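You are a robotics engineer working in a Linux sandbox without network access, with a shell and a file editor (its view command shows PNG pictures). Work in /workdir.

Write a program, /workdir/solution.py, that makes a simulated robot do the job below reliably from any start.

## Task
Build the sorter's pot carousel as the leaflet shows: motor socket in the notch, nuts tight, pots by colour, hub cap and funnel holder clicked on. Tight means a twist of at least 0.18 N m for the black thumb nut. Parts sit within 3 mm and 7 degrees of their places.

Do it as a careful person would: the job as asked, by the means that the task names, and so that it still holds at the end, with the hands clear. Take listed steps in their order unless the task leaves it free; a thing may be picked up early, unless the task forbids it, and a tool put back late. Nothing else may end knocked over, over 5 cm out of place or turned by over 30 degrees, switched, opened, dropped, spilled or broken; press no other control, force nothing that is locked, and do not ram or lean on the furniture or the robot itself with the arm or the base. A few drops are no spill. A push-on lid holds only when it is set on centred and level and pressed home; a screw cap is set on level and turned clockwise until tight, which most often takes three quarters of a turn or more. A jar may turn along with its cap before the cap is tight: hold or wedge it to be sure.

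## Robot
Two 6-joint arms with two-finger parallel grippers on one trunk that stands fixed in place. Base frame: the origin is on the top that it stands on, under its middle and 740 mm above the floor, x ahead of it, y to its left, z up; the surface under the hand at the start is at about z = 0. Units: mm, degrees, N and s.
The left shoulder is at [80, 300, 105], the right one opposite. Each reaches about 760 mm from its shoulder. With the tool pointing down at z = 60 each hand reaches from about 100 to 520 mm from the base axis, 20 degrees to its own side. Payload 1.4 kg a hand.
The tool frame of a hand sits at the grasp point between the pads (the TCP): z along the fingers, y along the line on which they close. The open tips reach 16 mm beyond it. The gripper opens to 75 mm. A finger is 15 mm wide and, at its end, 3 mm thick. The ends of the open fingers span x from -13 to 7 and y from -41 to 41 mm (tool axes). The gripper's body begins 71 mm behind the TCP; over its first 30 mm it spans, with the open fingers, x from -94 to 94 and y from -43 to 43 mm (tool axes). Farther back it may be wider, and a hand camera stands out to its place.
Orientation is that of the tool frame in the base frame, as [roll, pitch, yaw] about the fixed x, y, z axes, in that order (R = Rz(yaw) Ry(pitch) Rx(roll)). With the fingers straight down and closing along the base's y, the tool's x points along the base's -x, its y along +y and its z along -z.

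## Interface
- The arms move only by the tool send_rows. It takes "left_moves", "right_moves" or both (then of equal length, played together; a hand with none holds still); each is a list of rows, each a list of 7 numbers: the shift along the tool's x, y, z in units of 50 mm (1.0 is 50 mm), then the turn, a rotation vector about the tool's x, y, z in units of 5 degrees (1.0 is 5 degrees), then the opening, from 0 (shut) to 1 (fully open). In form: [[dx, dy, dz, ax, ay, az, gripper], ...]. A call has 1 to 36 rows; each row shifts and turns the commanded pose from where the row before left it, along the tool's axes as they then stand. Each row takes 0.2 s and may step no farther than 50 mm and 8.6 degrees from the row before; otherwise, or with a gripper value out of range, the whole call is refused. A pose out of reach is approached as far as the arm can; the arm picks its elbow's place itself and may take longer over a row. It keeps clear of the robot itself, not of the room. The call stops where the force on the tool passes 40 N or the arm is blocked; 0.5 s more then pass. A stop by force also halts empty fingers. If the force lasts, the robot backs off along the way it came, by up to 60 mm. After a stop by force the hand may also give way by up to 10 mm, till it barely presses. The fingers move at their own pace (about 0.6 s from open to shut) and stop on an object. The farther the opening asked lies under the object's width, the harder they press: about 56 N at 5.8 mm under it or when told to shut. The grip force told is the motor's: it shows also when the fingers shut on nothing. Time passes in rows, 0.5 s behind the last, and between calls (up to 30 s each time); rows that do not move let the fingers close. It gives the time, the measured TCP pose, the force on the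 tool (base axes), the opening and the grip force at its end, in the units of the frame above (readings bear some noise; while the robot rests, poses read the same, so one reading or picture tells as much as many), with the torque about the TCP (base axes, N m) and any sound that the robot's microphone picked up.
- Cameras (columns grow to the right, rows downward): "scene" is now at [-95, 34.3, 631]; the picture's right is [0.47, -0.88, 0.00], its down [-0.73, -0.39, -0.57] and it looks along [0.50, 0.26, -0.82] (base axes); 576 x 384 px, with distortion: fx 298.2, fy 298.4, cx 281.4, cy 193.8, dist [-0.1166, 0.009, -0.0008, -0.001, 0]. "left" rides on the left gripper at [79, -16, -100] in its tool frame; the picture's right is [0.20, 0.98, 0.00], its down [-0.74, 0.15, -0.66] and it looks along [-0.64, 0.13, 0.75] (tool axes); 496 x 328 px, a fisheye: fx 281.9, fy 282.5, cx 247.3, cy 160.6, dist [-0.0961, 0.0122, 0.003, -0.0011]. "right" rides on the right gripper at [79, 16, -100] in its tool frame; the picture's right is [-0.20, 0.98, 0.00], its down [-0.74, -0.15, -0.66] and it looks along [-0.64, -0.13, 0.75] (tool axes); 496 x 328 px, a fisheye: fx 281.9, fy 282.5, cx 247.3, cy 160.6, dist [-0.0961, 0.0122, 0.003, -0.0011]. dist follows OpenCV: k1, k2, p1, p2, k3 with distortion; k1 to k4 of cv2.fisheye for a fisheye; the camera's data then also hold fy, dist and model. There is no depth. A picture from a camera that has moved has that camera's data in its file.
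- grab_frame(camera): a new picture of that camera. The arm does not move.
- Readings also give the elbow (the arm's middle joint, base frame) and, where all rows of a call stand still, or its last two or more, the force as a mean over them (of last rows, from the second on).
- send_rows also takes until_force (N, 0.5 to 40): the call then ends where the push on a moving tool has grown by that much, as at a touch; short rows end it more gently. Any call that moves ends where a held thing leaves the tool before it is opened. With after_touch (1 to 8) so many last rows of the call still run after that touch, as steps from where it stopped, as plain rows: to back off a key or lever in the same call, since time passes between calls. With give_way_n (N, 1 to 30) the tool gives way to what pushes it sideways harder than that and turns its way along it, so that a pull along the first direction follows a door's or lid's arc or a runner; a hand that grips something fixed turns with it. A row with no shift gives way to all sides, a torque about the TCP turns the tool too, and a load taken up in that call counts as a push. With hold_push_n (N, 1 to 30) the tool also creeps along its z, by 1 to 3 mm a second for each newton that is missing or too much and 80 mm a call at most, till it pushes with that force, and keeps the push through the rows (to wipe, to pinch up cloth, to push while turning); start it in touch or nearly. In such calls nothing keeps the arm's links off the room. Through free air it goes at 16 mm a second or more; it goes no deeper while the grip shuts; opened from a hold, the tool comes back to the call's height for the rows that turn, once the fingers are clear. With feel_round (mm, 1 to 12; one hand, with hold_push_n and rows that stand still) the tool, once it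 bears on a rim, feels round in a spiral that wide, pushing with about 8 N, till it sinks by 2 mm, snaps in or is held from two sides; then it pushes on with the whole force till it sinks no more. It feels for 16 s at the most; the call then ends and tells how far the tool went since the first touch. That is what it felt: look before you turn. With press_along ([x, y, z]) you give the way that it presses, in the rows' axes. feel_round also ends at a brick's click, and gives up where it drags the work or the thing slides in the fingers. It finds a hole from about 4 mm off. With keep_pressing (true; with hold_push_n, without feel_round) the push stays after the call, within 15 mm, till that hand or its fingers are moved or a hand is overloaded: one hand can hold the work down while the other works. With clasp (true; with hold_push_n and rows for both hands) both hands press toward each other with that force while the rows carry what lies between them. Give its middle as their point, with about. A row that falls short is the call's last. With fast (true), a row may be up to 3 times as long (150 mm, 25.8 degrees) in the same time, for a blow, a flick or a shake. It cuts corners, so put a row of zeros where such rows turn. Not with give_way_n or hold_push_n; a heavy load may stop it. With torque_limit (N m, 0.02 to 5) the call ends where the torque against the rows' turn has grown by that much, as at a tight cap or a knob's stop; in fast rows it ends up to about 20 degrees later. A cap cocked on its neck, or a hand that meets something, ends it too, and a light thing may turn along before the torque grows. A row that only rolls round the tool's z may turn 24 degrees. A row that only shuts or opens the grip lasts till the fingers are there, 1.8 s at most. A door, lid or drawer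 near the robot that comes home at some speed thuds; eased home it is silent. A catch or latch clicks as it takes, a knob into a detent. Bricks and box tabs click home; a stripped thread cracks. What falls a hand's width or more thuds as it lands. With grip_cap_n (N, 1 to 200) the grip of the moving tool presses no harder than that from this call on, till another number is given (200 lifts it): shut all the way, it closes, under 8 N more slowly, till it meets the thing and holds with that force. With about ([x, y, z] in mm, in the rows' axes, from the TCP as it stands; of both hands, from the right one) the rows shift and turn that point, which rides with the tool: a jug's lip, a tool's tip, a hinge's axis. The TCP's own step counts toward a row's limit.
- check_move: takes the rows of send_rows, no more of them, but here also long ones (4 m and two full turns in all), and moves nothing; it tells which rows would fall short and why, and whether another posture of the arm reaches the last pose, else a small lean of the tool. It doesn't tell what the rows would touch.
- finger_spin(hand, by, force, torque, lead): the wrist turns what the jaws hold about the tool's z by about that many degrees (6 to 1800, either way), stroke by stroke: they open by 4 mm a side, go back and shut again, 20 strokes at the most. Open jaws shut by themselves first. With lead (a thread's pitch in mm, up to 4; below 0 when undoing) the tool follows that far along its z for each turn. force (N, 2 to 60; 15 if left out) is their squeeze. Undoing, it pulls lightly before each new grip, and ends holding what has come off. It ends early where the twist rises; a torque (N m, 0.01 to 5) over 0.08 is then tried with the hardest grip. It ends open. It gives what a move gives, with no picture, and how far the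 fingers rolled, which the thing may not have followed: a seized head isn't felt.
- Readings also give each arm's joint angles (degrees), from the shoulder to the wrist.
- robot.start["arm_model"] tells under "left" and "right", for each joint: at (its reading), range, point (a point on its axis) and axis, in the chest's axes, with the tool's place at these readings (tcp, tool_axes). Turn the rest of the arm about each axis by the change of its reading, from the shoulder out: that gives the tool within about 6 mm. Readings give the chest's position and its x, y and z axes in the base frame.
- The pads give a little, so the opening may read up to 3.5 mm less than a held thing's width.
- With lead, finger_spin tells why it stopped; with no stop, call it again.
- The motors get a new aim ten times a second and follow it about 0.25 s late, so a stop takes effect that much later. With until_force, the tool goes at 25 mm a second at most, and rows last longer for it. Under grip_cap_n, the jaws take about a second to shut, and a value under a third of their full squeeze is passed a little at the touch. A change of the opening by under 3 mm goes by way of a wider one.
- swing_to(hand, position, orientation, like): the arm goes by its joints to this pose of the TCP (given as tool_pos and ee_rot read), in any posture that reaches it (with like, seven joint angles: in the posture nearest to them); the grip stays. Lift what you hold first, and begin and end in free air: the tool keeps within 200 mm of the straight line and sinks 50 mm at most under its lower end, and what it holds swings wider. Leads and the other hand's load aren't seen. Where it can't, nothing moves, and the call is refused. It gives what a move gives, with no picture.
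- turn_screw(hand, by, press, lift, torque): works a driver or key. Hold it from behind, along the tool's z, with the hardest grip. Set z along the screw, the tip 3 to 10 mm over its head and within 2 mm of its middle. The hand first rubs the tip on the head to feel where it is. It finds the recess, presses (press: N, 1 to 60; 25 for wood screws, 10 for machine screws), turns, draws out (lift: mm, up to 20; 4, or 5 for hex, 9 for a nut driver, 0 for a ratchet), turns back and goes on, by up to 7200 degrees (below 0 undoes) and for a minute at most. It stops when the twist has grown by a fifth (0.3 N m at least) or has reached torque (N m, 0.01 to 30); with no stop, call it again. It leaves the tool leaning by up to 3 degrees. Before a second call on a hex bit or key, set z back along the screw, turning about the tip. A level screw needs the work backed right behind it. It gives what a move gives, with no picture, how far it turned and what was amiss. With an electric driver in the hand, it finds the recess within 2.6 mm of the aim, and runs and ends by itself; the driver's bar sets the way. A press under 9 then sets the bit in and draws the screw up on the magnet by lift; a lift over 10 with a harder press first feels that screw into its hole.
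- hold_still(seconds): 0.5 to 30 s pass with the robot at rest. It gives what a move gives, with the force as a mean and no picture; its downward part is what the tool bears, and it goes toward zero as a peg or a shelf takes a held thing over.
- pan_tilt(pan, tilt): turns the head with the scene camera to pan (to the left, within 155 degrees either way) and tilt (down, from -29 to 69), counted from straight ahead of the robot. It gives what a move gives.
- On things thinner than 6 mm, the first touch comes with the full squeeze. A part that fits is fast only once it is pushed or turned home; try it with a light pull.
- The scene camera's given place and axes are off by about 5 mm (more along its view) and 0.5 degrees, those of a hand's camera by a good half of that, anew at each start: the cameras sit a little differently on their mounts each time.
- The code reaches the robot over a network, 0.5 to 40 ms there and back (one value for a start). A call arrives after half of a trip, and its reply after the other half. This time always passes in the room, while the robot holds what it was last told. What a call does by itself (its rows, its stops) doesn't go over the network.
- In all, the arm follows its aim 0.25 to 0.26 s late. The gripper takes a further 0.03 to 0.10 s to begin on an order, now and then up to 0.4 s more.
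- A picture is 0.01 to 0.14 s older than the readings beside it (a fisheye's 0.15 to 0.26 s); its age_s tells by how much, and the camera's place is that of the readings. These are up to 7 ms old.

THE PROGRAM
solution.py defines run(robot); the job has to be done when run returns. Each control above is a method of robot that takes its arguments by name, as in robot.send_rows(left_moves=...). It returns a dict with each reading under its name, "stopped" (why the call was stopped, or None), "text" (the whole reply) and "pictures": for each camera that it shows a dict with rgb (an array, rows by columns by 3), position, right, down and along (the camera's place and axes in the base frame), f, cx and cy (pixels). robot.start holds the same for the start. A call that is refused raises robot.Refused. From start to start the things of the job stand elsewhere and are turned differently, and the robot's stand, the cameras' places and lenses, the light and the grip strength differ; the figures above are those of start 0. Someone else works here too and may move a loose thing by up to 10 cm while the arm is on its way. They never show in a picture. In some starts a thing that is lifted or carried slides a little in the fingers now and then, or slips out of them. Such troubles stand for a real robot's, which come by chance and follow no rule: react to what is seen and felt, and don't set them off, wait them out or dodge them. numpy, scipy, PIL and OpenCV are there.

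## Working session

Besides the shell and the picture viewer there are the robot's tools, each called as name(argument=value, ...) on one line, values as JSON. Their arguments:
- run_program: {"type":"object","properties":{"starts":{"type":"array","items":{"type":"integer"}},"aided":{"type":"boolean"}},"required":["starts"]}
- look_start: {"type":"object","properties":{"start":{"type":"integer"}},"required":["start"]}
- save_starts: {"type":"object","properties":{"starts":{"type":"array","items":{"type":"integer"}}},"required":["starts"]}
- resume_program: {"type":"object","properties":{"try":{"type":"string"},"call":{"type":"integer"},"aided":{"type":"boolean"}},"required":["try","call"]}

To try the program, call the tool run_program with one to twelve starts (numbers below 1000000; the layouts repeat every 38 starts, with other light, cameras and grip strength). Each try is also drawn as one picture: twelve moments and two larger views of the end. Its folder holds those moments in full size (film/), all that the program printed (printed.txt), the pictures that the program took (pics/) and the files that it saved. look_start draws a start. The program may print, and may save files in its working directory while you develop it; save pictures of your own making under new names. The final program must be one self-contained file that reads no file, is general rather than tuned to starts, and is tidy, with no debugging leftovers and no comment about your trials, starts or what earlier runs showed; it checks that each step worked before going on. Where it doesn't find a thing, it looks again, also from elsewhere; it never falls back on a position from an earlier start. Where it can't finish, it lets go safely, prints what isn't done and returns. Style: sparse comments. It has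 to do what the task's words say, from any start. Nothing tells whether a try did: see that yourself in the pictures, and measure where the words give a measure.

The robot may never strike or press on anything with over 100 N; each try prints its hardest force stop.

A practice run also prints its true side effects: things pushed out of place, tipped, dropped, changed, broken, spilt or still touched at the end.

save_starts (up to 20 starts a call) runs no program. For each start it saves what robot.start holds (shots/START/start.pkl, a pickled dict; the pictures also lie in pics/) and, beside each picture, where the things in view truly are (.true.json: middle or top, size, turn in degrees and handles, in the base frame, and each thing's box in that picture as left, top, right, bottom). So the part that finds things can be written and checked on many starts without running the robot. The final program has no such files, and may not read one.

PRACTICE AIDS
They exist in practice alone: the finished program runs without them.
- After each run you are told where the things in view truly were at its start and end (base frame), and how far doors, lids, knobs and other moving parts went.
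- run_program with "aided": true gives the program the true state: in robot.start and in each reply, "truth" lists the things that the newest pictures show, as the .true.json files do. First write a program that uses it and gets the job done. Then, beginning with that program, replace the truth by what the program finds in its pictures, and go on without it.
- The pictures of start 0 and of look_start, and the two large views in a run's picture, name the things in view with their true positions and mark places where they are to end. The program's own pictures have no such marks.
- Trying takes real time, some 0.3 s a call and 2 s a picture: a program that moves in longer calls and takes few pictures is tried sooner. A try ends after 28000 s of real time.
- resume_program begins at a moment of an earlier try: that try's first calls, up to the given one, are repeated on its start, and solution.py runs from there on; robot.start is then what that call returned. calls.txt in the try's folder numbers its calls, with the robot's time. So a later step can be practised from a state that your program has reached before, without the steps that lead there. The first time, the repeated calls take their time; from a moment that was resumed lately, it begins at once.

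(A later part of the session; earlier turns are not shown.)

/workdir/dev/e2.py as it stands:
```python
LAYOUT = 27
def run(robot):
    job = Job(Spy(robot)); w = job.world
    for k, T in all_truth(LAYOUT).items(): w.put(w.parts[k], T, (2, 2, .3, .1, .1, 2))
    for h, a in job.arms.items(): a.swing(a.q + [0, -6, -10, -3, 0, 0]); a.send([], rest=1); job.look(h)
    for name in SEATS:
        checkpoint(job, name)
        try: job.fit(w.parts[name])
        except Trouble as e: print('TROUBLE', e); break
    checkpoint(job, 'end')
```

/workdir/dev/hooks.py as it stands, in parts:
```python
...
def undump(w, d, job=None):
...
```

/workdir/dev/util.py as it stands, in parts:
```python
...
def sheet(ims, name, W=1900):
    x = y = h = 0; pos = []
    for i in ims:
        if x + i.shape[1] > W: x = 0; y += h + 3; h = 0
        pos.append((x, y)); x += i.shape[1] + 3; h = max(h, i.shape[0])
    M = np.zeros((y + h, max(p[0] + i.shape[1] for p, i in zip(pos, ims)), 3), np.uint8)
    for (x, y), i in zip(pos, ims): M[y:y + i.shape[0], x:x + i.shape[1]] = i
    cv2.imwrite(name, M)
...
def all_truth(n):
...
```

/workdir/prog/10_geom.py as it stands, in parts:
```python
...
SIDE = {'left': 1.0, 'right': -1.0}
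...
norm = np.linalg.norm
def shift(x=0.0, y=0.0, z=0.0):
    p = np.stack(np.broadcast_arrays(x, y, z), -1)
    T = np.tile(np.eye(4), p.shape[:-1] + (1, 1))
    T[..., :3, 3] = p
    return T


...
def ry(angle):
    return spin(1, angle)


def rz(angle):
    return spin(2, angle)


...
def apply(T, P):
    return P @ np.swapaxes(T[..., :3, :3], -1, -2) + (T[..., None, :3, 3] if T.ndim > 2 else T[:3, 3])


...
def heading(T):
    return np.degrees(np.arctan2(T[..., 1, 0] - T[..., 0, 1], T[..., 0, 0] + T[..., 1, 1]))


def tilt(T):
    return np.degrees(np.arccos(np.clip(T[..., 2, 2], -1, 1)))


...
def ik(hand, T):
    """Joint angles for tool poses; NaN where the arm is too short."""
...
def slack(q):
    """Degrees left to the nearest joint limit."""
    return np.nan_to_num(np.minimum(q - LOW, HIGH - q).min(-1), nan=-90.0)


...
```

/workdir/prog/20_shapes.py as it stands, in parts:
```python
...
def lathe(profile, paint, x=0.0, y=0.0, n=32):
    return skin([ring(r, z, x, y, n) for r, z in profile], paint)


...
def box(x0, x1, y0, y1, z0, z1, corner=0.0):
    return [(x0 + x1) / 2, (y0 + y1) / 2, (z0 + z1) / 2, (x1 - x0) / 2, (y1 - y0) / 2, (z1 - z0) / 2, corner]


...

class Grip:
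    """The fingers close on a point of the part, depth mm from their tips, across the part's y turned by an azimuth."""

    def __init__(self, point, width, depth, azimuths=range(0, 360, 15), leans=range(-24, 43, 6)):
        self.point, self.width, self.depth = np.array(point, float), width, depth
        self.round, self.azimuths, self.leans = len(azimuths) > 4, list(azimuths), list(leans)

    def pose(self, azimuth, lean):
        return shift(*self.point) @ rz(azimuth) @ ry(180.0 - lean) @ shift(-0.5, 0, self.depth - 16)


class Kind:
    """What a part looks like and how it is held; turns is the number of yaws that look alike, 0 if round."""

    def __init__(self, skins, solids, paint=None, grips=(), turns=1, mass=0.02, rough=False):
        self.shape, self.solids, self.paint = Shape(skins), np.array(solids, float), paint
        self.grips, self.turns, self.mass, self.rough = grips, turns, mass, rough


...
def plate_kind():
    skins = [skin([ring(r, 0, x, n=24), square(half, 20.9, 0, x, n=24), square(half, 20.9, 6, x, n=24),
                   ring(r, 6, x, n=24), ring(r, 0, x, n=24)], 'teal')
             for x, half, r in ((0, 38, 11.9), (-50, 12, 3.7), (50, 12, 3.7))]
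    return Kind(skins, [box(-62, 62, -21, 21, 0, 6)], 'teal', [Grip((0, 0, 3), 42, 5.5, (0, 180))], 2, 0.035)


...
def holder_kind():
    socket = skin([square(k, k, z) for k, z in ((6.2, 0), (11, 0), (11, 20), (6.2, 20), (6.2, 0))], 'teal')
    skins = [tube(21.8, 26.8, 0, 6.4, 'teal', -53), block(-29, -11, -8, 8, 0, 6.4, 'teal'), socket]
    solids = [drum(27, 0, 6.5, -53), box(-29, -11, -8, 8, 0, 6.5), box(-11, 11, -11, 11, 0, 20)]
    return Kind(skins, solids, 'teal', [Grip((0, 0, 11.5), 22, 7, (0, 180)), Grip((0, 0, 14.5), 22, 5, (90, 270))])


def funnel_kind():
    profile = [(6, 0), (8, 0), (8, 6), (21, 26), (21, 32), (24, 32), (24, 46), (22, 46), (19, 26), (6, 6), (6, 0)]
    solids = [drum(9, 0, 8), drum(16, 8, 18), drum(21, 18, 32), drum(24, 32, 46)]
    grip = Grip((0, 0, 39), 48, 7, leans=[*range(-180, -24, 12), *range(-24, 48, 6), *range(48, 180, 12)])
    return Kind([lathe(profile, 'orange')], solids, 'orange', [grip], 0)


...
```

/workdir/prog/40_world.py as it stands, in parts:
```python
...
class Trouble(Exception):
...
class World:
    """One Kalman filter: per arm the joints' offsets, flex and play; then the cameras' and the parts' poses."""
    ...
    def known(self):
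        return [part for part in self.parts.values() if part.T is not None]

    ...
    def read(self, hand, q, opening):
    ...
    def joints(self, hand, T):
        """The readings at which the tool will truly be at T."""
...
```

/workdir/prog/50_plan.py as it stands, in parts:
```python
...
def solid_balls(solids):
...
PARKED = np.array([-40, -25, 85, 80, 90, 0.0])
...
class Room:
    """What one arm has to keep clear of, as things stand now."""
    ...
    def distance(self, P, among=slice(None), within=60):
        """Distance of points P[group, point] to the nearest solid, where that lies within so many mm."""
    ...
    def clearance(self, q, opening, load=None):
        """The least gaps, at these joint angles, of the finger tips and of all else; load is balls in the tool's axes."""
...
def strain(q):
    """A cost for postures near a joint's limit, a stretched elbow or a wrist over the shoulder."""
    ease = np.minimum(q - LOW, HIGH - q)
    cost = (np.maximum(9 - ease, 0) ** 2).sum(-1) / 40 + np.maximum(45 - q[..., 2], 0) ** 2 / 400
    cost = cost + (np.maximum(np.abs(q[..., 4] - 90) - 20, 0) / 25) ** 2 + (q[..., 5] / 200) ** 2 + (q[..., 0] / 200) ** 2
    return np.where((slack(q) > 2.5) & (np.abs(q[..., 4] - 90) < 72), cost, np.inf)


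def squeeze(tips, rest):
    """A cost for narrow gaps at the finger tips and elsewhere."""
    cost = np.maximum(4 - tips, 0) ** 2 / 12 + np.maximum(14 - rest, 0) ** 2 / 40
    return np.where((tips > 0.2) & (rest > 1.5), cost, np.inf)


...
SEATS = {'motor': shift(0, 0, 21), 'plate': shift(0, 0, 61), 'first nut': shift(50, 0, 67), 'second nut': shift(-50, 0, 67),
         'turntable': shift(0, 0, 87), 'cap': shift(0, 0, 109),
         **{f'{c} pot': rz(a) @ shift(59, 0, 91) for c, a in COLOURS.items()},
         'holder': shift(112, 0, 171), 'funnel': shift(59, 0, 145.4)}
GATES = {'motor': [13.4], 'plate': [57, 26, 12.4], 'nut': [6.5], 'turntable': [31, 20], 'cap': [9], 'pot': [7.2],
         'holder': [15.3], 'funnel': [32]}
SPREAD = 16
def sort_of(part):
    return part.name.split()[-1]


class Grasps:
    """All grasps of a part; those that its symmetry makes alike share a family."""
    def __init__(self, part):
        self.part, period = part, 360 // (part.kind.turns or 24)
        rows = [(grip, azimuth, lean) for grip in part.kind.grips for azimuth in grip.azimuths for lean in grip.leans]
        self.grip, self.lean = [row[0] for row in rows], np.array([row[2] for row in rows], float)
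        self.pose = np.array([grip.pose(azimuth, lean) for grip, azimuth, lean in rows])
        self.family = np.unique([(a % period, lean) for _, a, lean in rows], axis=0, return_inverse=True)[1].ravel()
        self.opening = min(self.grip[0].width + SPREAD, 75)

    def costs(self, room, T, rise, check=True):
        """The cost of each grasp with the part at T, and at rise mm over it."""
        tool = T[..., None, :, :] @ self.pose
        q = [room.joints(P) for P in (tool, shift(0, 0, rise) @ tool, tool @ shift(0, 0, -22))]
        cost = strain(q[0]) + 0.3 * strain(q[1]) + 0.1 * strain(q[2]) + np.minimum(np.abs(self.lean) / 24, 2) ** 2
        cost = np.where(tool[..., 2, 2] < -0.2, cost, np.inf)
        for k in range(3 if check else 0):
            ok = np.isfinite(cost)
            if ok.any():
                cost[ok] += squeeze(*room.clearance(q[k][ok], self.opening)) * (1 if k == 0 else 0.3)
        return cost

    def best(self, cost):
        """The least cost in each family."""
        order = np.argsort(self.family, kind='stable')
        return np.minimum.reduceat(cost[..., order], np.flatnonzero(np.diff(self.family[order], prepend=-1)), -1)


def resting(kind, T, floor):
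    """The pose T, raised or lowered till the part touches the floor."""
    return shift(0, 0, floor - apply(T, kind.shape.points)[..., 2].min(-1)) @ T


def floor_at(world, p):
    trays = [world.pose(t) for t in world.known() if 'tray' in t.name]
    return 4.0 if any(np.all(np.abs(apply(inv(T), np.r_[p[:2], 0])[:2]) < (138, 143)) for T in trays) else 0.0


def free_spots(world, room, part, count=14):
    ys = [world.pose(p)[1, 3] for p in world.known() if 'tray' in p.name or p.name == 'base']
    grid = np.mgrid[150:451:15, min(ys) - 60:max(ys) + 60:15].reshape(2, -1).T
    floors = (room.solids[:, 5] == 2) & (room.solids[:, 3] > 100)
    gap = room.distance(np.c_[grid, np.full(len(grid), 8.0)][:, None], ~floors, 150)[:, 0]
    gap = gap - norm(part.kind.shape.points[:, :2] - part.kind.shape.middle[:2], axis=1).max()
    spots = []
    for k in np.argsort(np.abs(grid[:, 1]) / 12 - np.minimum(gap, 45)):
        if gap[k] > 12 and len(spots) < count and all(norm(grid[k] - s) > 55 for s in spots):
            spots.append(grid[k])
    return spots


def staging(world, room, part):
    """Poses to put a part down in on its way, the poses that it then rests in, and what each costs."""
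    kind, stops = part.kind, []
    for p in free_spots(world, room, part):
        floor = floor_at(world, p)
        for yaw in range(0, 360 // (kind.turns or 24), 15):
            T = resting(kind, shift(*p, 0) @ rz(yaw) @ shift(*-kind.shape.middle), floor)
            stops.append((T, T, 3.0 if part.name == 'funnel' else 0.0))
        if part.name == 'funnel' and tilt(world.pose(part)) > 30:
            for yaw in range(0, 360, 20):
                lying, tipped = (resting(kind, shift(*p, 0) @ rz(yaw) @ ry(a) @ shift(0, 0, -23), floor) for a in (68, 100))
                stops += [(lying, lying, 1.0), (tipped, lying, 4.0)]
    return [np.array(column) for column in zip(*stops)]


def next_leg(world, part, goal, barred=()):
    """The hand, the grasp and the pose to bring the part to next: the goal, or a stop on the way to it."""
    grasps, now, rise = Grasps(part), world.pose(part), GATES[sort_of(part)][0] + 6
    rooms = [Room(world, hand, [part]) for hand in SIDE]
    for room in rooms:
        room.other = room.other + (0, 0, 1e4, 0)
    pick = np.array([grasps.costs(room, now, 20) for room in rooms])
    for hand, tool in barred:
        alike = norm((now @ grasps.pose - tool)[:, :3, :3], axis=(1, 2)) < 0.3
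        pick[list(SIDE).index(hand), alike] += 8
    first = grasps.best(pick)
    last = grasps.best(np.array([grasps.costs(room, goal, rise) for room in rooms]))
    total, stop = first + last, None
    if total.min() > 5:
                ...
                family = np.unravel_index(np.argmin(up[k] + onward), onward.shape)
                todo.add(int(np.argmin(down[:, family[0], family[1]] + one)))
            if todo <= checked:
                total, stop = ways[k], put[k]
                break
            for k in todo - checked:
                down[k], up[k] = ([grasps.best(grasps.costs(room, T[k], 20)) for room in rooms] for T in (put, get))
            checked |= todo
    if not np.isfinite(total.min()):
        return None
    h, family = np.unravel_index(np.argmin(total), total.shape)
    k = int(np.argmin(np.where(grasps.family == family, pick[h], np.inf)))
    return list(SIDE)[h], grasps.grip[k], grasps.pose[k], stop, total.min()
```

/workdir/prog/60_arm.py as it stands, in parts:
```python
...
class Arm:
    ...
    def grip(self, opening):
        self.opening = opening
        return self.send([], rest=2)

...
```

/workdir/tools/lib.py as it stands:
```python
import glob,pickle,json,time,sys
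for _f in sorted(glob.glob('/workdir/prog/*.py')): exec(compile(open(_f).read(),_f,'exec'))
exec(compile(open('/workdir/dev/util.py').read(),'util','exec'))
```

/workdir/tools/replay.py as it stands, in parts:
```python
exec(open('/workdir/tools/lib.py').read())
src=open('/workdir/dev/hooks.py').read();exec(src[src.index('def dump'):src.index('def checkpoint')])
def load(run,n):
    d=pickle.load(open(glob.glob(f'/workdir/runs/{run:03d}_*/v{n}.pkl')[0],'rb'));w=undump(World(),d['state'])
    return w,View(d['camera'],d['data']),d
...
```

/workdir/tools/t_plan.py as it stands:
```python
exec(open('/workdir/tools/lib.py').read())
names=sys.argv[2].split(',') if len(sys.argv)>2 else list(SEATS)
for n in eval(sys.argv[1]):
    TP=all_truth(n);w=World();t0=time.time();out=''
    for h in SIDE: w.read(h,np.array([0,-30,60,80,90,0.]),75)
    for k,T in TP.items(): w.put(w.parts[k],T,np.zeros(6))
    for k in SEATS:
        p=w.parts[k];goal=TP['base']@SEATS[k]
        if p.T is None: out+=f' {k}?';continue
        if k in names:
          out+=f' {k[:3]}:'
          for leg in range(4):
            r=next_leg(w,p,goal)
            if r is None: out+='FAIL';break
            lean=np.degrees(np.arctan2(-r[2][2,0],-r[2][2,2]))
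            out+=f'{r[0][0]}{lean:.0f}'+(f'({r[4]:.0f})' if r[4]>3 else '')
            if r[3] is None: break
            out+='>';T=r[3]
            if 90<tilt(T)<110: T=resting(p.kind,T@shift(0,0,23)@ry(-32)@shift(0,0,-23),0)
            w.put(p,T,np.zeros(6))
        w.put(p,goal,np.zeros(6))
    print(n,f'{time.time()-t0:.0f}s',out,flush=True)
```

```bash
cd /workdir && cat >> tools/replay.py <<'E'
def ck(run,n): return undump(World(),pickle.load(open(glob.glob(f'/workdir/runs/{run:03d}_*/ck{n}.pkl')[0],'rb')))
def views(run,ns,name='view/a.png',sc=.62):
    sheet([cv2.resize(cv2.imread(glob.glob(f'/workdir/runs/{run:03d}_*/o{n:03d}.jpg')[0]),None,fx=sc,fy=sc,interpolation=cv2.INTER_AREA) for n in ns],name)
E
python3 - <<'E'
exec(open('/workdir/tools/replay.py').read())
w=ck(12,34);p=w.parts['plate'];g=Grasps(p);goal=w.pose(w.parts['base'])@SEATS['plate']
for h in SIDE:
    room=Room(w,h,[p]);room.other=room.other+(0,0,1e4,0)
    print(h,room.offset,w.x[w.feet[h].at]);print(g.costs(room,w.pose(p),20));print(g.costs(room,goal,63));print(g.costs(room,goal,63,False))
    q=room.joints(goal@g.pose);print(q[[3,4,5,6,7,16,17,18,19]]);print(room.clearance(q[[3,4,5,6,7,16,17,18,19]],58))
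views(12,[13,17,20,22,26,34])
E
```

```text
left [ 0.12  0.63  0.28 -1.23  0.11 -1.08] [-2.72 -0.59 -0.1   0.03 -1.21 -0.  ]
[ inf  inf  inf  inf  inf  inf 0.39 0.7  1.13 1.7  2.43 3.35  inf  inf  inf  inf  inf  inf  inf  inf  inf  inf  inf  inf]
[ inf  inf  inf  inf  inf  inf  inf  inf  inf  inf  inf  inf  inf  inf  inf  inf 1.34  inf  inf  inf  inf  inf  inf  inf]
[ inf  inf  inf  inf  inf  inf  inf  inf  inf  inf  inf  inf  inf  inf  inf  inf 0.14 0.09 0.28 0.6  1.04 1.61 2.3  3.11]
[[  27.31   -1.94  119.6    58.34   92.02 -152.16]
 [  25.61    2.83  113.46   65.08   89.35 -153.79]
 [  24.07    7.86  107.21   71.82   86.98 -155.49]
 [  22.68   13.11  100.84   78.58   84.91 -157.25]
 [  21.44   18.57   94.35   85.39   83.1  -159.04]
 [  19.63   20.54   92.15   68.73   89.46   20.23]
 [  20.64   15.02   98.63   62.13   91.51   21.19]
 [  21.79    9.67  104.99   55.55   93.76   22.06]
 [  23.07    4.5   111.25   48.96   96.23   22.82]]
(array([7.9 , 7.9 , 7.9 , 7.9 , 7.9 , 7.89, 7.89, 7.9 , 7.91]), array([ -9.13,   4.05,  16.8 ,  16.28,  15.66,   7.08,  -6.26, -12.97, -13.  ]))
right [ 0.01  1.02  0.71  2.57 -0.09 -0.17] [-0.58  0.09 -4.35 -0.   -0.73  0.  ]
[2.72 1.65 1.39  inf  inf  inf  inf  inf  inf  inf  inf  inf 2.38 1.2  0.49 0.21 0.14 0.21 0.4  0.71 1.15 1.82 2.78 4.04]
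[inf inf inf inf inf inf inf inf inf inf inf inf inf inf inf inf inf inf inf inf inf inf inf inf]
[inf inf inf inf inf inf inf inf inf inf inf inf inf inf inf inf inf inf inf inf inf inf inf inf]
[[  64.31     nan     nan     nan   94.91 -115.01]
 [  62.54     nan     nan     nan   89.48 -116.68]
 [  60.79     nan     nan     nan   84.23 -118.6 ]
 [  59.07     nan     nan     nan   79.17 -120.77]
 [  57.4      nan     nan     nan   74.33 -123.23]
 [  54.72     nan     nan     nan   89.53   55.5 ]
 [  56.26     nan     nan     nan   94.54   56.93]
 [  57.88     nan     nan     nan   99.72   58.15]
 [  59.56     nan     nan     nan  105.06   59.18]]
(array([nan, nan, nan, nan, nan, nan, nan, nan, nan]), array([nan, nan, nan, nan, nan, nan, nan, nan, nan]))
```

View /workdir/view/a.png

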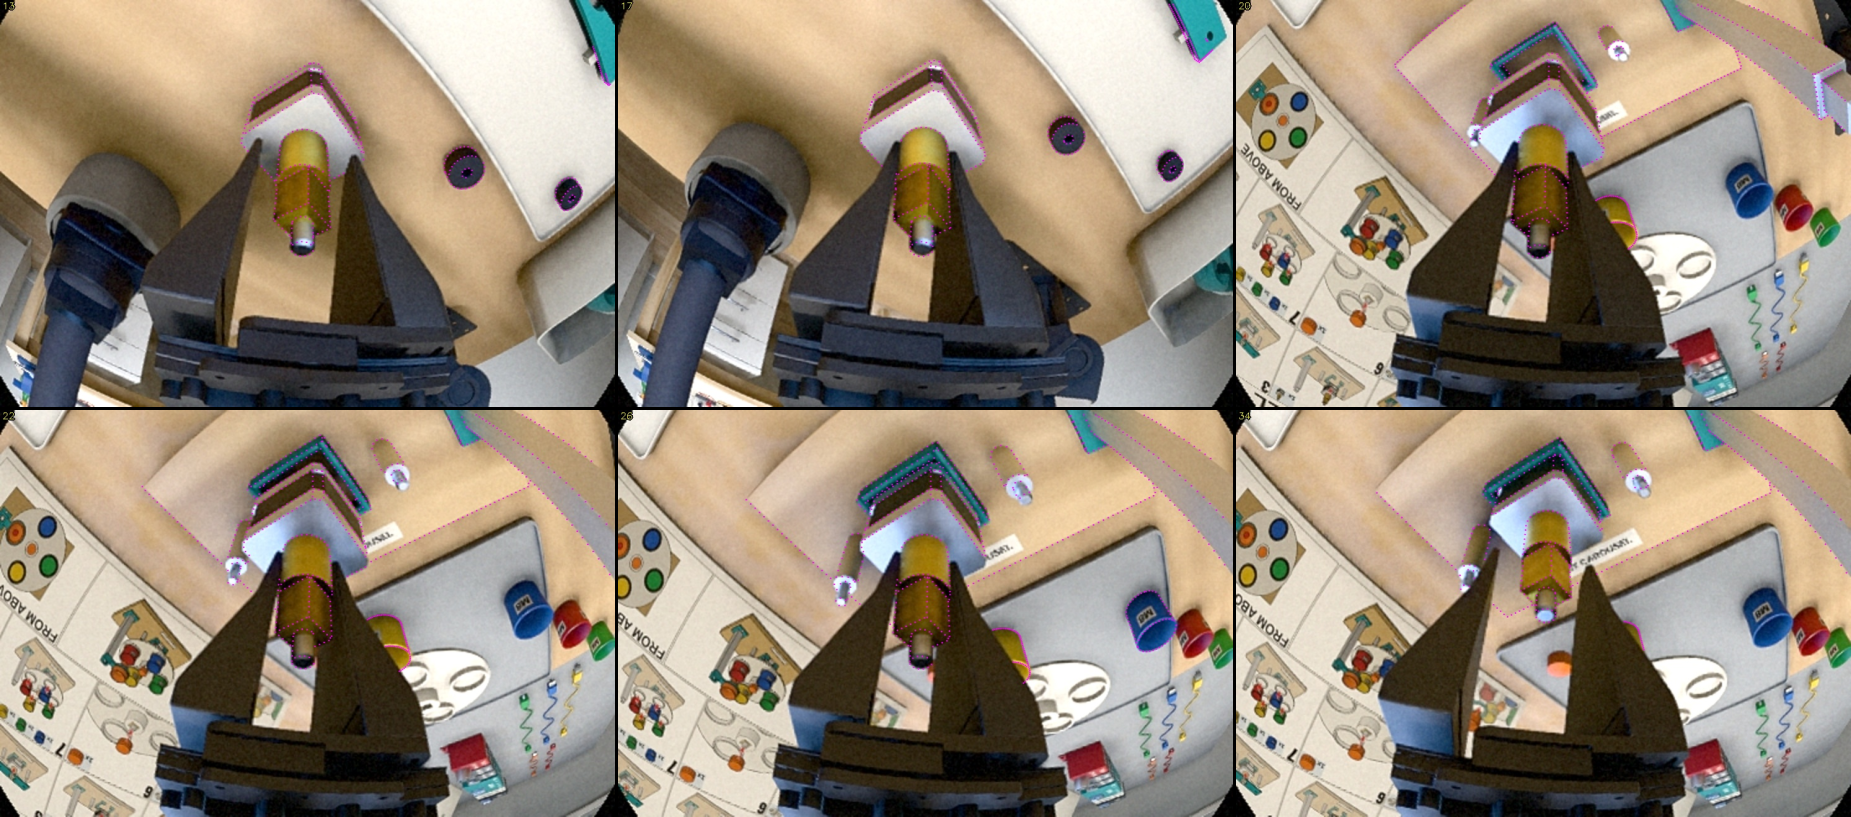

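```bash
cd /workdir && python3 - <<'E'
p='/workdir/prog/20_shapes.py';s=open(p).read()
s=s.replace('''"""The fingers close on a point of the part, depth mm from their tips, across the part's y turned by an azimuth."""''','''"""The fingers close on a point, depth mm from their tips, across y; both are turned about the part's z by an azimuth."""''')
s=s.replace("return shift(*self.point) @ rz(azimuth) @ ry(180.0 - lean)","return rz(azimuth) @ shift(*self.point) @ ry(180.0 - lean)")
s=s.replace("""    return Kind(skins, [box(-62, 62, -21, 21, 0, 6)], 'teal', [Grip((0, 0, 3), 42, 5.5, (0, 180))], 2, 0.035)""",
"""    grips = [Grip((x, 0, 3), 42, 5.5, (0, 180)) for x in (0, -14, 14, -28, 28)]
    return Kind(skins, [box(-62, 62, -21, 21, 0, 6)], 'teal', grips, 2, 0.035)""")
s=s.replace("self.round, self.azimuths, self.leans = len(azimuths) > 4, list(azimuths), list(leans)","self.azimuths, self.leans = list(azimuths), list(leans)")
open(p,'w').write(s)
p='/workdir/prog/50_plan.py';s=open(p).read()
s=s.replace("""        self.family = np.unique([(a % period, lean) for _, a, lean in rows], axis=0, return_inverse=True)[1].ravel()
""","""        self.cost = np.minimum(np.abs(self.lean) / 24, 2) ** 2 + np.array([(grip.point[0] / 25) ** 2 for grip in self.grip])
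        self.family = np.unique([(g.point[0], a % period, lean) for g, a, lean in rows], axis=0, return_inverse=True)[1].ravel()
""")
s=s.replace("+ 0.1 * strain(q[2]) + np.minimum(np.abs(self.lean) / 24, 2) ** 2","+ 0.1 * strain(q[2]) + self.cost")
a=s.index("def free_spots(");b=s.index("def next_leg(")
s=s[:a]+'''def staging(world, room, part):
    """Poses to put a part down in on its way, the poses that it then rests in, and what each costs."""
    kind, ys = part.kind, [world.pose(p)[1, 3] for p in world.known() if 'tray' in p.name or p.name == 'base']
    walls = (room.solids[:, 5] != 2) | (room.solids[:, 3] < 100)
    grid = np.mgrid[110:471:10, min(ys) - 120:max(ys) + 120:10].reshape(2, -1).T
    gap = room.distance(np.c_[grid, np.full(len(grid), 8.0)][:, None], walls, 150)[:, 0]
    spots, poses = [], []
    for k in np.argsort(np.abs(grid[:, 1]) / 15 - np.minimum(gap, kind.shape.radius + 25)):
        if gap[k] > kind.shape.points[:, 1].max() + 8 and len(spots) < 22 and all(norm(grid[k] - s) > 50 for s in spots):
            spots.append(grid[k])
    for p in spots:
        for yaw in range(0, 360 // (kind.turns or 24), 15):
            T = resting(kind, shift(*p, 0) @ rz(yaw) @ shift(*-kind.shape.middle), floor_at(world, p))
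            poses.append((T, T, 3.0 if part.name == 'funnel' else 0.0))
        if part.name == 'funnel' and tilt(world.pose(part)) > 30:
            for yaw in range(0, 360, 20):
                lying, tipped = (resting(kind, shift(*p, 0) @ rz(yaw) @ ry(a) @ shift(0, 0, -23), floor_at(world, p))
                                 for a in (68, 100))
                poses += [(lying, lying, 1.0), (tipped, lying, 4.0)]
    if not poses:
        raise Trouble(f'there is no room to put the {part.name} down')
    put, get, extra = (np.array(column) for column in zip(*poses))
    balls = solid_balls(kind.solids)
    gap = (room.distance(apply(put, balls[:, :3]), walls) - balls[:, 3]).min(1)
    return put, get, np.where(gap > 5, extra + np.maximum(20 - gap, 0) / 8, np.inf)


'''+s[b:]
s=s.replace("""    if not np.isfinite(total.min()):
        return None
""","""    if not np.isfinite(total.min()):
        raise Trouble(f'no grasp brings the {part.name} to its place')
""")
open(p,'w').write(s)
p='/workdir/tools/t_plan.py';s=open(p).read()
s=s.replace("""            r=next_leg(w,p,goal)
            if r is None: out+='FAIL';break""","""            try: r=next_leg(w,p,goal)
            except Trouble: out+='FAIL';break""")
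open(p,'w').write(s)
E
export OMP_NUM_THREADS=1 OPENBLAS_NUM_THREADS=1; (python3 tools/t_plan.py "range(0,19)" > view/p1.txt & python3 tools/t_plan.py "range(19,38)" > view/p2.txt; wait); cat view/p1.txt view/p2.txt | sed 's/ blu:/ pots:/; s/ \(gre\|yel\|red\):/,/g'
```

```text
0 1s  mot:l0 pla:l-6 fir:l12 sec:l0 tur:l12 cap:l0 pots:l0,l0,l6,l0 hol:l36(6) fun:l24
1 1s  mot:l0 pla:l6 fir:l12 sec:l0 tur:l12 cap:l0 pots:l6,l0,l0,l0 hol:l24 fun:l18
2 1s  mot:l0 pla:l0 fir:l12 sec:l0 tur:l12 cap:l6 pots:l6,l6,l0,l0 hol:l18 fun:l30(3)
3 1s  mot:r0 pla:r6 fir:r0 sec:r0 tur:l18 cap:r12 pots:r18,l12,l12,r24(3) hol:r24 fun:r24
4 2s  mot:l0 pla:l6 fir:l-12 sec:l0 tur:l0 cap:l0 pots:l0,l0,l0,l6 hol:l0(7)>l18 fun:l30(3)
5 1s  mot:l0 pla:l-6 fir:l12 sec:l0 tur:l12 cap:l0 pots:l0,l0,l0,l0 hol:l30(3) fun:l24
6 1s  mot:l0 pla:l6 fir:l12 sec:l0 tur:l12 cap:l0 pots:l0,l0,l6,l0 hol:l0(7)>l24 fun:l24
7 7s  mot:l0 pla:l12 fir:l0 sec:l36(5) tur:l0 cap:l-6 pots:l-6,l0,l6,l6 hol:FAIL fun:r72(9)
8 2s  mot:l0 pla:l12 fir:l-12 sec:r24(4) tur:l0 cap:l0 pots:l0,l0,l0,l6 hol:r0(7)>l18 fun:r48(8)
9 7s  mot:l0 pla:l6 fir:l0 sec:l12 tur:l0 cap:l0 pots:l0,l0,l0,l6 hol:r0(7)>l18 fun:FAIL
10 1s  mot:l0 pla:l-6 fir:l6 sec:l30(4) tur:l0 cap:l0 pots:l0,l0,l0,l0 hol:l18 fun:l24
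11 7s  mot:l0 pla:l6 fir:l-12 sec:l0 tur:l0 cap:l0 pots:l0,l0,l0,l6 hol:l18 fun:r72(12)
12 2s  mot:l0 pla:l-6 fir:l12 sec:l6 tur:l0 cap:l0 pots:l0,l6,l6,l0 hol:r12(9)>l24 fun:l24
13 1s  mot:l0 pla:l-6 fir:l-12 sec:l18 tur:l0 cap:l6 pots:l0,l0,l6,l0 hol:r6(7)>l18 fun:l30(4)
14 4s  mot:l0 pla:FAIL fir:l12 sec:l30(4) tur:l6 cap:l6 pots:l0,l6,l6,l0 hol:r0(7)>l18 fun:l48(9)
15 1s  mot:l0 pla:l6 fir:l0 sec:l0 tur:l0 cap:l0 pots:l0,l0,l6,l0 hol:l30(5) fun:l30(3)
16 1s  mot:r0 pla:r6 fir:r-12 second nut? tur:l18 cap:r6 pots:r0,l12,l6,r24 hol:r24 fun:r18
17 1s  mot:l0 pla:l12 fir:r18 sec:l0 tur:l0 cap:l0 pots:l0,l0,l0,l6 hol:r0(7)>l18 fun:r36(5)
18 1s  mot:r0 pla:r-6 fir:r12 sec:r-12 tur:l6 cap:l6 pots:l6,l12,l12,l6 hol:r18 fun:r24
19 1s  mot:l0 pla:l6 fir:l-12 sec:l-6 tur:l0 cap:l0 pots:l0,l0,l0,l6 hol:l18 fun:l24
20 1s  mot:r0 pla:r6 fir:r0 sec:r-12 tur:l18 cap:r6 pots:r6,r0,l12,r18 hol:r30(4) fun:r24
21 4s  mot:l0 pla:FAIL fir:l12 sec:l24 tur:l0 cap:l0 pots:l0,l6,l0,l0 hol:r36(6) fun:r42(8)
22 2s  mot:r0 pla:r-6 fir:l12 sec:r6 tur:l6 cap:l6 pots:l0,l6,l6,l0 hol:r0(7)>l18 fun:r24
23 1s  mot:l0 pla:l-6 fir:l12 sec:l0 tur:l12 cap:l0 pots:l0,l0,l0,l0 hol:l18 fun:l24
24 9s  mot:l0 pla:FAIL fir:l12 sec:l-6 tur:l6 cap:l6 pots:l0,l6,l6,l0 hol:r0(7)>l18 fun:FAIL
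25 1s  mot:l0 pla:l-6 fir:l12 sec:l0 tur:l0 cap:l0 pots:l0,l6,l0,l0 hol:l0(8)>l24 fun:l24
26 8s  mot:l0 pla:l24 fir:l0 sec:r-6 tur:l6 cap:l6 pots:l6,l0,l0,l6 hol:r0(8)>l24 fun:r-60(13)
27 4s  mot:l0 pla:FAIL fir:l12 sec:l30(4) tur:l6 cap:l6 pots:l0,l6,l6,l0 hol:l24 fun:r42(8)
28 1s  mot:l0 pla:l6 fir:l0 sec:l0 tur:l0 cap:l0 blue pot?,l0,l6,l0 hol:l18 fun:l36(6)
29 9s  mot:l0 pla:FAIL fir:l12 sec:l6 tur:l0 cap:l6 pots:l0,l6,l6,l0 hol:r0(7)>l18 fun:r60(9)
30 6s  mot:l0 pla:l-6 fir:l12 sec:l-18 tur:l12 cap:l0 pots:l0,l0,l0,l0 hol:FAIL fun:FAIL
31 1s  mot:l0 pla:l0 fir:l12 sec:l0 tur:l6 cap:l6 blue pot?,l6,l6,l0 hol:l24 fun:l18
32 1s  mot:l0 pla:l6 fir:l-12 sec:l0 tur:l0 cap:l0 blue pot?,l0,l0,l6 hol:l18 fun:l18
33 1s  mot:l0 pla:l6 fir:l-12 sec:l0 tur:l0 cap:l0 pots:l6,l0,l0,l6 hol:l24 fun:l30(3)
34 2s  mot:l0 pla:l0 fir:l12 sec:l0 tur:l12 cap:l0 pots:l6,l12,l0,l0 hol:l0(7)>l18 fun:l18
35 3s  mot:r6 pla:FAIL fir:r12 sec:r12 tur:l0 cap:l0 pots:l0,l6,l6,l0 hol:r18 fun:r24
36 1s  mot:l0 pla:l-6 fir:l12 sec:l-12 tur:l36(5) cap:l-6 pots:l0,l0,l0,l0 hol:FAIL fun:l30(3)
37 4s  mot:l0 pla:FAIL fir:l12 sec:r30(5) tur:l0 cap:l0 pots:l0,l0,l0,l0 hol:r0(8)>l24 fun:r36(6)
```

```bash
cd /workdir && cat > tools/t_why.py <<'E'
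exec(open('/workdir/tools/lib.py').read())
def setup(n,name):
    TP=all_truth(n);w=World()
    for h in SIDE: w.read(h,PARKED,75)
    for k,T in TP.items(): w.put(w.parts[k],T,np.zeros(6))
    for k in SEATS:
        if k==name: break
        w.put(w.parts[k],TP['base']@SEATS[k],np.zeros(6))
    return w,w.parts[name],TP['base']@SEATS[name]
if len(sys.argv)>1:
  for a in sys.argv[1:]:
    n,name=a.split(':');w,p,goal=setup(int(n),name);g=Grasps(p);print('==',a)
    for h in SIDE:
        room=Room(w,h,[p]);room.other=room.other+(0,0,1e4,0)
        for tag,c in (('pick',g.costs(room,w.pose(p),20)),('place',g.costs(room,goal,GATES[sort_of(p)][0]+6)),('nochk',g.costs(room,goal,GATES[sort_of(p)][0]+6,False))):
            b=g.best(c);print(h,tag,[(int(g.grip[k].point[0]),int(heading(g.pose[k]@ry(180+g.lean[k]))),int(g.lean[k]),round(float(c[k]),1)) for k in np.argsort(c)[:7] if np.isfinite(c[k])])
    put,get,extra=staging(w,Room(w,'left',[p]),p);print(len(put),np.isfinite(extra).sum(),np.unique((put[np.isfinite(extra)]@shift(*p.kind.shape.middle))[:,:2,3].round(),axis=0).tolist())
E
python3 tools/t_why.py 27:plate 35:plate 7:holder 30:holder 36:holder
```

```text
== 27:plate
left pick [(0, 0, 12, 0.4), (-14, 0, 6, 0.7), (0, 0, 18, 0.7), (-14, 0, 12, 0.7), (14, 0, 12, 0.8), (-14, 0, 18, 1.0), (14, 0, 18, 1.0)]
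left place [(14, 180, 0, 0.4), (0, 180, 0, 1.3), (28, 180, 6, 1.3), (28, 180, 0, 1.5), (14, 180, 6, 1.9), (28, 180, 12, 2.3)]
left nochk [(0, 180, 0, 0.1), (0, 180, 6, 0.1), (0, 180, 12, 0.3), (-14, 180, 0, 0.4), (14, 180, 6, 0.4), (-14, 180, 6, 0.4), (14, 180, 0, 0.4)]
right pick [(0, 180, 0, 0.1), (0, 180, -6, 0.2), (0, 180, 6, 0.2), (0, 180, 12, 0.4), (14, 180, 0, 0.5), (-14, 180, 0, 0.5), (0, 180, -12, 0.5)]
right place []
right nochk []
264 111 [[110.0, -103.0], [110.0, 107.0], [120.0, -153.0], [120.0, -53.0], [120.0, 7.0], [130.0, 57.0], [150.0, -203.0], [150.0, 147.0], [160.0, -93.0], [160.0, 197.0], [160.0, 257.0], [170.0, -3.0], [180.0, 67.0], [270.0, -163.0], [270.0, -93.0], [280.0, 57.0], [330.0, 67.0], [340.0, -203.0], [380.0, 57.0], [410.0, -33.0]]
== 35:plate
left pick [(0, 0, 30, 1.8), (-14, 0, 30, 2.1), (0, 0, 36, 2.4), (14, 0, 36, 2.7), (-14, 0, 36, 3.0), (0, 0, 42, 3.3), (14, 0, 42, 3.6)]
left place [(0, 180, -6, 0.3), (0, 0, 6, 0.5), (0, 180, -12, 0.5), (14, 180, 0, 0.5), (14, 180, -6, 0.6), (0, 0, 12, 0.7), (-14, 0, 0, 0.7)]
left nochk [(0, 180, 0, 0.2), (0, 180, -6, 0.3), (0, 180, 6, 0.3), (0, 0, 0, 0.4), (0, 0, -6, 0.5), (0, 0, 6, 0.5), (0, 180, -12, 0.5)]
right pick [(0, 180, 0, 0.2), (0, 180, -6, 0.2), (0, 180, 6, 0.2), (0, 0, 0, 0.4), (0, 0, -6, 0.4), (0, 180, 12, 0.4), (0, 0, 6, 0.5)]
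right place [(28, 180, 12, 2.6)]
right nochk [(0, 180, 12, 0.4), (-14, 180, 12, 0.7), (0, 180, 18, 0.7), (14, 180, 12, 0.7), (14, 180, 18, 1.0), (-14, 180, 18, 1.1), (0, 180, 24, 1.2)]
264 98 [[110.0, -113.0], [110.0, -53.0], [110.0, 137.0], [140.0, 447.0], [150.0, -213.0], [150.0, -153.0], [160.0, -263.0], [330.0, -33.0], [360.0, -293.0], [380.0, -13.0], [380.0, 127.0], [390.0, 37.0], [420.0, -53.0], [430.0, -3.0], [430.0, 97.0], [440.0, 47.0]]
== 7:holder
left pick []
left place [(0, 90, 24, 1.2), (0, 0, 24, 1.2), (0, 90, 30, 1.7), (0, 0, 30, 1.7), (0, 90, 36, 2.5), (0, 0, 36, 2.6), (0, 90, 42, 3.5)]
left nochk [(0, 90, 24, 1.2), (0, 0, 24, 1.2), (0, 90, 30, 1.7), (0, 0, 30, 1.7), (0, 90, 36, 2.5), (0, 0, 36, 2.6), (0, 90, 42, 3.5)]
right pick []
right place [(0, 180, 30, 1.7), (0, 180, 36, 2.4), (0, 180, 42, 3.3), (0, 90, 42, 4.0)]
right nochk [(0, 180, 30, 1.7), (0, 180, 36, 2.4), (0, 180, 42, 3.3), (0, 90, 42, 4.0)]
528 526 [[110.0, -53.0], [110.0, 47.0], [110.0, 107.0], [120.0, -103.0], [130.0, -3.0], [140.0, -153.0], [160.0, -63.0], [160.0, 67.0], [160.0, 127.0], [170.0, 177.0], [170.0, 237.0], [290.0, -203.0], [290.0, 417.0], [300.0, 367.0], [350.0, -203.0], [350.0, 377.0], [400.0, 367.0], [410.0, 417.0], [430.0, -53.0], [450.0, 77.0], [450.0, 137.0], [450.0, 197.0]]
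== 30:holder
left pick [(0, 90, 6, 0.1), (0, 0, 0, 0.1), (0, 90, 0, 0.2), (0, 0, 6, 0.2), (0, 90, 12, 0.3), (0, 0, 12, 0.4), (0, 90, 18, 0.6)]
left place []
left nochk []
right pick [(0, 90, 24, 1.1), (0, 90, 18, 1.2), (0, 180, 18, 1.2), (0, 180, 24, 1.2), (0, 90, 30, 1.7), (0, 180, 30, 1.9), (0, 90, 36, 2.5)]
right place []
right nochk []
528 502 [[110.0, -53.0], [110.0, 47.0], [110.0, 517.0], [120.0, -3.0], [120.0, 567.0], [130.0, 97.0], [130.0, 467.0], [140.0, 147.0], [150.0, 197.0], [160.0, -43.0], [160.0, 37.0], [260.0, 47.0], [260.0, 147.0], [270.0, 97.0], [290.0, -3.0], [300.0, 567.0], [350.0, -3.0], [370.0, 567.0], [430.0, 67.0], [430.0, 127.0], [450.0, 277.0], [450.0, 417.0]]
== 36:holder
left pick [(0, 90, 6, 0.1), (0, 0, 0, 0.1), (0, 0, 6, 0.2), (0, 90, 0, 0.2), (0, 90, 12, 0.3), (0, 0, 12, 0.4), (0, 90, 18, 0.6)]
left place []
left nochk []
right pick [(0, 90, 18, 1.1), (0, 180, 18, 1.1), (0, 90, 24, 1.1), (0, 180, 24, 1.2), (0, 90, 30, 1.7), (0, 180, 30, 2.0), (0, 90, 36, 2.5)]
right place []
right nochk []
528 484 [[110.0, -53.0], [120.0, 47.0], [130.0, -3.0], [130.0, 97.0], [140.0, 147.0], [140.0, 547.0], [150.0, 197.0], [170.0, -43.0], [170.0, 37.0], [170.0, 267.0], [260.0, 47.0], [270.0, 97.0], [270.0, 277.0], [290.0, -3.0], [330.0, 277.0], [350.0, -3.0], [390.0, 277.0], [430.0, 67.0], [430.0, 127.0], [430.0, 337.0], [440.0, 287.0], [440.0, 387.0]]
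```

```bash
cd /workdir && python3 - <<'E'
import sys
sys.argv=sys.argv[:1]
exec(open('/workdir/tools/t_why.py').read())
w,p,goal=setup(27,'plate');g=Grasps(p)
rooms=[Room(w,h,[p]) for h in SIDE]
put,get,extra=staging(w,rooms[0],p)
for r in rooms:
    c=g.costs(r,put,20,False);print(c.shape,np.isfinite(c).sum(), np.isfinite(g.costs(r,put[np.isfinite(extra)][30],20)).sum())
k=np.flatnonzero(np.isfinite(extra))[30];print(put[k]);q=rooms[0].joints(put[k]@g.pose[:24]);print(np.c_[g.lean[:24],slack(q),*rooms[0].clearance(q,58)])
# feasible lean directions at the post
for r in (130,160,200,250,300,350,400,450):
  row=''
  for az in range(0,91,15):
    L=np.arange(0,60,3.);ok=[]
    T=shift(60+r,300,182.5)@rz(az)@ry(180-L)@shift(-.5,0,-9)
    ok=(slack(ik('left',T))>2.5)&(slack(ik('left',shift(0,0,21)@T))>2.5)
    row+=f'{az}:{L[ok].min():.0f}-{L[ok].max():.0f} ' if ok.any() else f'{az}:-- '
  print(r,row)
E
```

```text
(264, 120) 16665 0
(264, 120) 16782 0
[[  0.  -1.   0. 110.]
 [  1.   0.   0. 107.]
 [  0.   0.   1.   0.]
 [  0.   0.   0.   1.]]
[[-24.   -31.51  -5.1  -18.38]
 [-18.   -34.71  -4.56  -5.56]
 [-12.   -37.56  -3.96   9.4 ]
 [ -6.   -40.1   -3.3   11.74]
 [  0.   -42.36  -2.58  13.95]
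 [  6.   -44.4   -3.07  13.47]
 [ 12.   -46.24  -3.52  12.84]
 [ 18.   -47.91  -3.91  12.07]
 [ 24.   -49.44  -4.24  11.18]
 [ 30.   -50.85  -4.5   10.17]
 [ 36.   -52.15  -4.71   9.05]
 [ 42.   -53.36  -4.85   7.84]
 [-24.    20.    -5.1    4.45]
 [-18.    24.83  -4.56   6.96]
 [-12.    29.62  -3.96   9.4 ]
 [ -6.    34.37  -3.3   11.74]
 [  0.    39.05  -2.58  13.95]
 [  6.    39.04  -3.07  13.47]
 [ 12.    34.13  -3.52  12.84]
 [ 18.    29.23  -3.91   4.37]
 [ 24.    24.34  -4.24   5.29]
 [ 30.    19.49  -4.5    6.27]
 [ 36.    14.68  -4.71   1.12]
 [ 42.     9.95  -4.85  -2.66]]
130 0:24-57 15:27-51 30:-- 45:-- 60:-- 75:-- 90:-- 
160 0:18-57 15:21-57 30:24-54 45:-- 60:-- 75:-- 90:-- 
200 0:15-57 15:15-57 30:18-57 45:24-57 60:-- 75:-- 90:-- 
250 0:12-57 15:12-57 30:15-57 45:18-57 60:30-54 75:-- 90:-- 
300 0:12-57 15:15-57 30:15-57 45:18-57 60:27-57 75:-- 90:-- 
350 0:15-57 15:15-57 30:18-57 45:21-57 60:30-57 75:-- 90:-- 
400 0:18-57 15:21-57 30:21-57 45:24-57 60:36-57 75:-- 90:-- 
450 0:24-57 15:24-57 30:27-57 45:33-57 60:42-57 75:-- 90:-- 
```

```bash
cd /workdir && python3 - <<'E'
p='/workdir/prog/20_shapes.py';s=open(p).read()
a=s.index("class Grip:");b=s.index("class Kind:")
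s=s[:a]+'''class Grip:
    """The fingers close across the part's y turned by an azimuth, so far ahead of a point and so deep past it."""

    def __init__(self, point, width, depth, azimuths=range(0, 360, 15), leans=range(-24, 49, 6), ahead=0, cost=0.0):
        self.point, self.width, self.depth, self.ahead = np.array(point, float), width, depth, ahead
        self.azimuths, self.leans, self.cost = list(azimuths), list(leans), cost + (ahead / 25) ** 2

    def pose(self, azimuth, lean):
        return shift(*self.point) @ rz(azimuth) @ shift(self.ahead) @ ry(180.0 - lean) @ shift(-0.5, 0, self.depth - 16)


'''+s[b:]
s=s.replace("grips = [Grip((x, 0, 3), 42, 5.5, (0, 180)) for x in (0, -14, 14, -28, 28)]",
"""grips = [Grip((0, 0, 3), 42, depth, (0, 180), ahead=x, cost=cost)
             for depth, cost in ((5.5, 0), (1.8, 0.5), (0.2, 2)) for x in (0, -14, 14, -28, 28)]""")
s=s.replace("""    return Kind(skins, solids, 'teal', [Grip((0, 0, 11.5), 22, 7, (0, 180)), Grip((0, 0, 14.5), 22, 5, (90, 270))])""",
"""    grips = [Grip((0, 0, 11.5), 22, 7, (0, 180)), Grip((0, 0, 14.5), 22, 5, (90, 270)),
             Grip((-53, 0, 3.2), 53.6, -0.5, [a + b for a in (0, 180) for b in range(-45, 46, 15)], cost=7)]
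    return Kind(skins, solids, 'teal', grips)""")
s=s.replace("""    grip = Grip((0, 0, 39), 48, 7, leans=[*range(-180, -24, 12), *range(-24, 48, 6), *range(48, 180, 12)])
    return Kind([lathe(profile, 'orange')], solids, 'orange', [grip], 0)""",
"""    grips = [Grip((0, 0, 39), 48, 7, leans=[*range(-108, -24, 12), *range(-24, 48, 6), *range(48, 120, 12)]),
             Grip((0, 0, 38), 48, 3, leans=[*range(-156, -119, 12), *range(120, 157, 12)])]
    return Kind([lathe(profile, 'orange')], solids, 'orange', grips, 0)""")
open(p,'w').write(s)
p='/workdir/prog/50_plan.py';s=open(p).read()
s=s.replace("np.array([(grip.point[0] / 25) ** 2 for grip in self.grip])","np.array([grip.cost for grip in self.grip])")
s=s.replace("self.family = np.unique([(g.point[0], a % period, lean) for g, a, lean in rows], axis=0, return_inverse=True)[1].ravel()",
"keys = [(part.kind.grips.index(grip), azimuth % period, lean) for grip, azimuth, lean in rows]\n        self.family = np.unique(keys, axis=0, return_inverse=True)[1].ravel()")
s=s.replace("self.opening = min(self.grip[0].width + SPREAD, 75)","self.opening = np.array([min(grip.width + SPREAD, 75) for grip in self.grip])")
s=s.replace("""            ok = np.isfinite(cost)
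            if ok.any():
                cost[ok] += squeeze(*room.clearance(q[k][ok], self.opening)) * (1 if k == 0 else 0.3)
""","""            for opening in np.unique(self.opening):
                ok = np.isfinite(cost) & (self.opening == opening)
                if ok.any():
                    cost[ok] += squeeze(*room.clearance(q[k][ok], opening)) * (1 if k == 0 else 0.3)
""")
open(p,'w').write(s)
p='/workdir/tools/t_plan.py';s=open(p).read()
s=s.replace("out+=f'{r[0][0]}{lean:.0f}'","out+=f'{r[0][0]}{lean:.0f}'+'abcdefghijklmnopq'[p.kind.grips.index(r[1])]*(p.kind.grips.index(r[1])>0)")
open(p,'w').write(s)
E
export OMP_NUM_THREADS=1 OPENBLAS_NUM_THREADS=1; (python3 tools/t_plan.py "[7,9,11,14,21,24]" plate,holder,funnel > view/p1.txt & python3 tools/t_plan.py "[26,27,29,30,35,36,37]" plate,holder,funnel > view/p2.txt; wait); cat view/p1.txt view/p2.txt; python3 tools/t_why.py 9:funnel | cut -c1-200
```

```text
7 6s  pla:l12 hol:l18c(16) fun:r72(9)
9 16s  pla:l6 hol:r0(7)>l18 fun:l120b(25)>l24
11 6s  pla:l6 hol:l18 fun:r72(12)
14 13s  pla:r0f(10)>l0h hol:r0(7)>l18 fun:l48(9)
21 11s  pla:r0f(10)>l0h hol:r36b(6) fun:r42(8)
24 28s  pla:r0f(10)>l0f(3) hol:r0b(7)>l18b fun:r156b(21)>l24
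26 9s  pla:l24 hol:r0b(8)>l24 fun:r-60(13)
27 12s  pla:r0f(10)>l0h hol:l24 fun:r42(8)
29 16s  pla:r0f(10)>l0h hol:r0(7)>l18 fun:r60(9)
30 13s  pla:l-6 hol:l24c(17) fun:l-144b(21)>l24(3)
35 1s  pla:r12j(6) hol:r18 fun:r24
36 14s  pla:l-6 hol:l6b(21)>l18c(16) fun:l30(3)
37 14s  pla:r0f(10)>l0h hol:r0(8)>l24b fun:r36(6)
== 9:funnel
left pick [(0, 14, 120, 9.1)]
left place [(0, 0, 18, 0.8), (0, 14, 18, 0.8), (0, 0, 24, 1.0), (0, 14, 24, 1.0), (0, -14, 24, 1.0), (0, 29, 24, 1.0), (0, -30, 24, 1.1)]
left nochk [(0, 0, 18, 0.8), (0, 14, 18, 0.8), (0, 0, 24, 1.0), (0, 14, 24, 1.0), (0, -14, 24, 1.0), (0, 29, 24, 1.0), (0, -30, 24, 1.1)]
right pick []
right place [(0, 59, 72, 4.6), (0, 45, 72, 4.8)]
right nochk [(0, 75, 72, 4.1), (0, 59, 72, 4.1), (0, 90, 72, 4.2), (0, 45, 72, 4.3)]
814 814 [[120.0, -3.0], [130.0, -103.0], [130.0, 47.0], [140.0, -53.0], [140.0, 97.0], [150.0, -153.0], [150.0, 147.0], [160.0, 217.0], [160.0, 357.0], [170.0, 7.0], [190.0, 267.0], [200.0, 177.0], [2
```

```bash
cd /workdir && sed -i 's/^LAYOUT = .*/LAYOUT = 33/' dev/e2.py && ./mk hooks e2
```

```text
1486 solution.py
```

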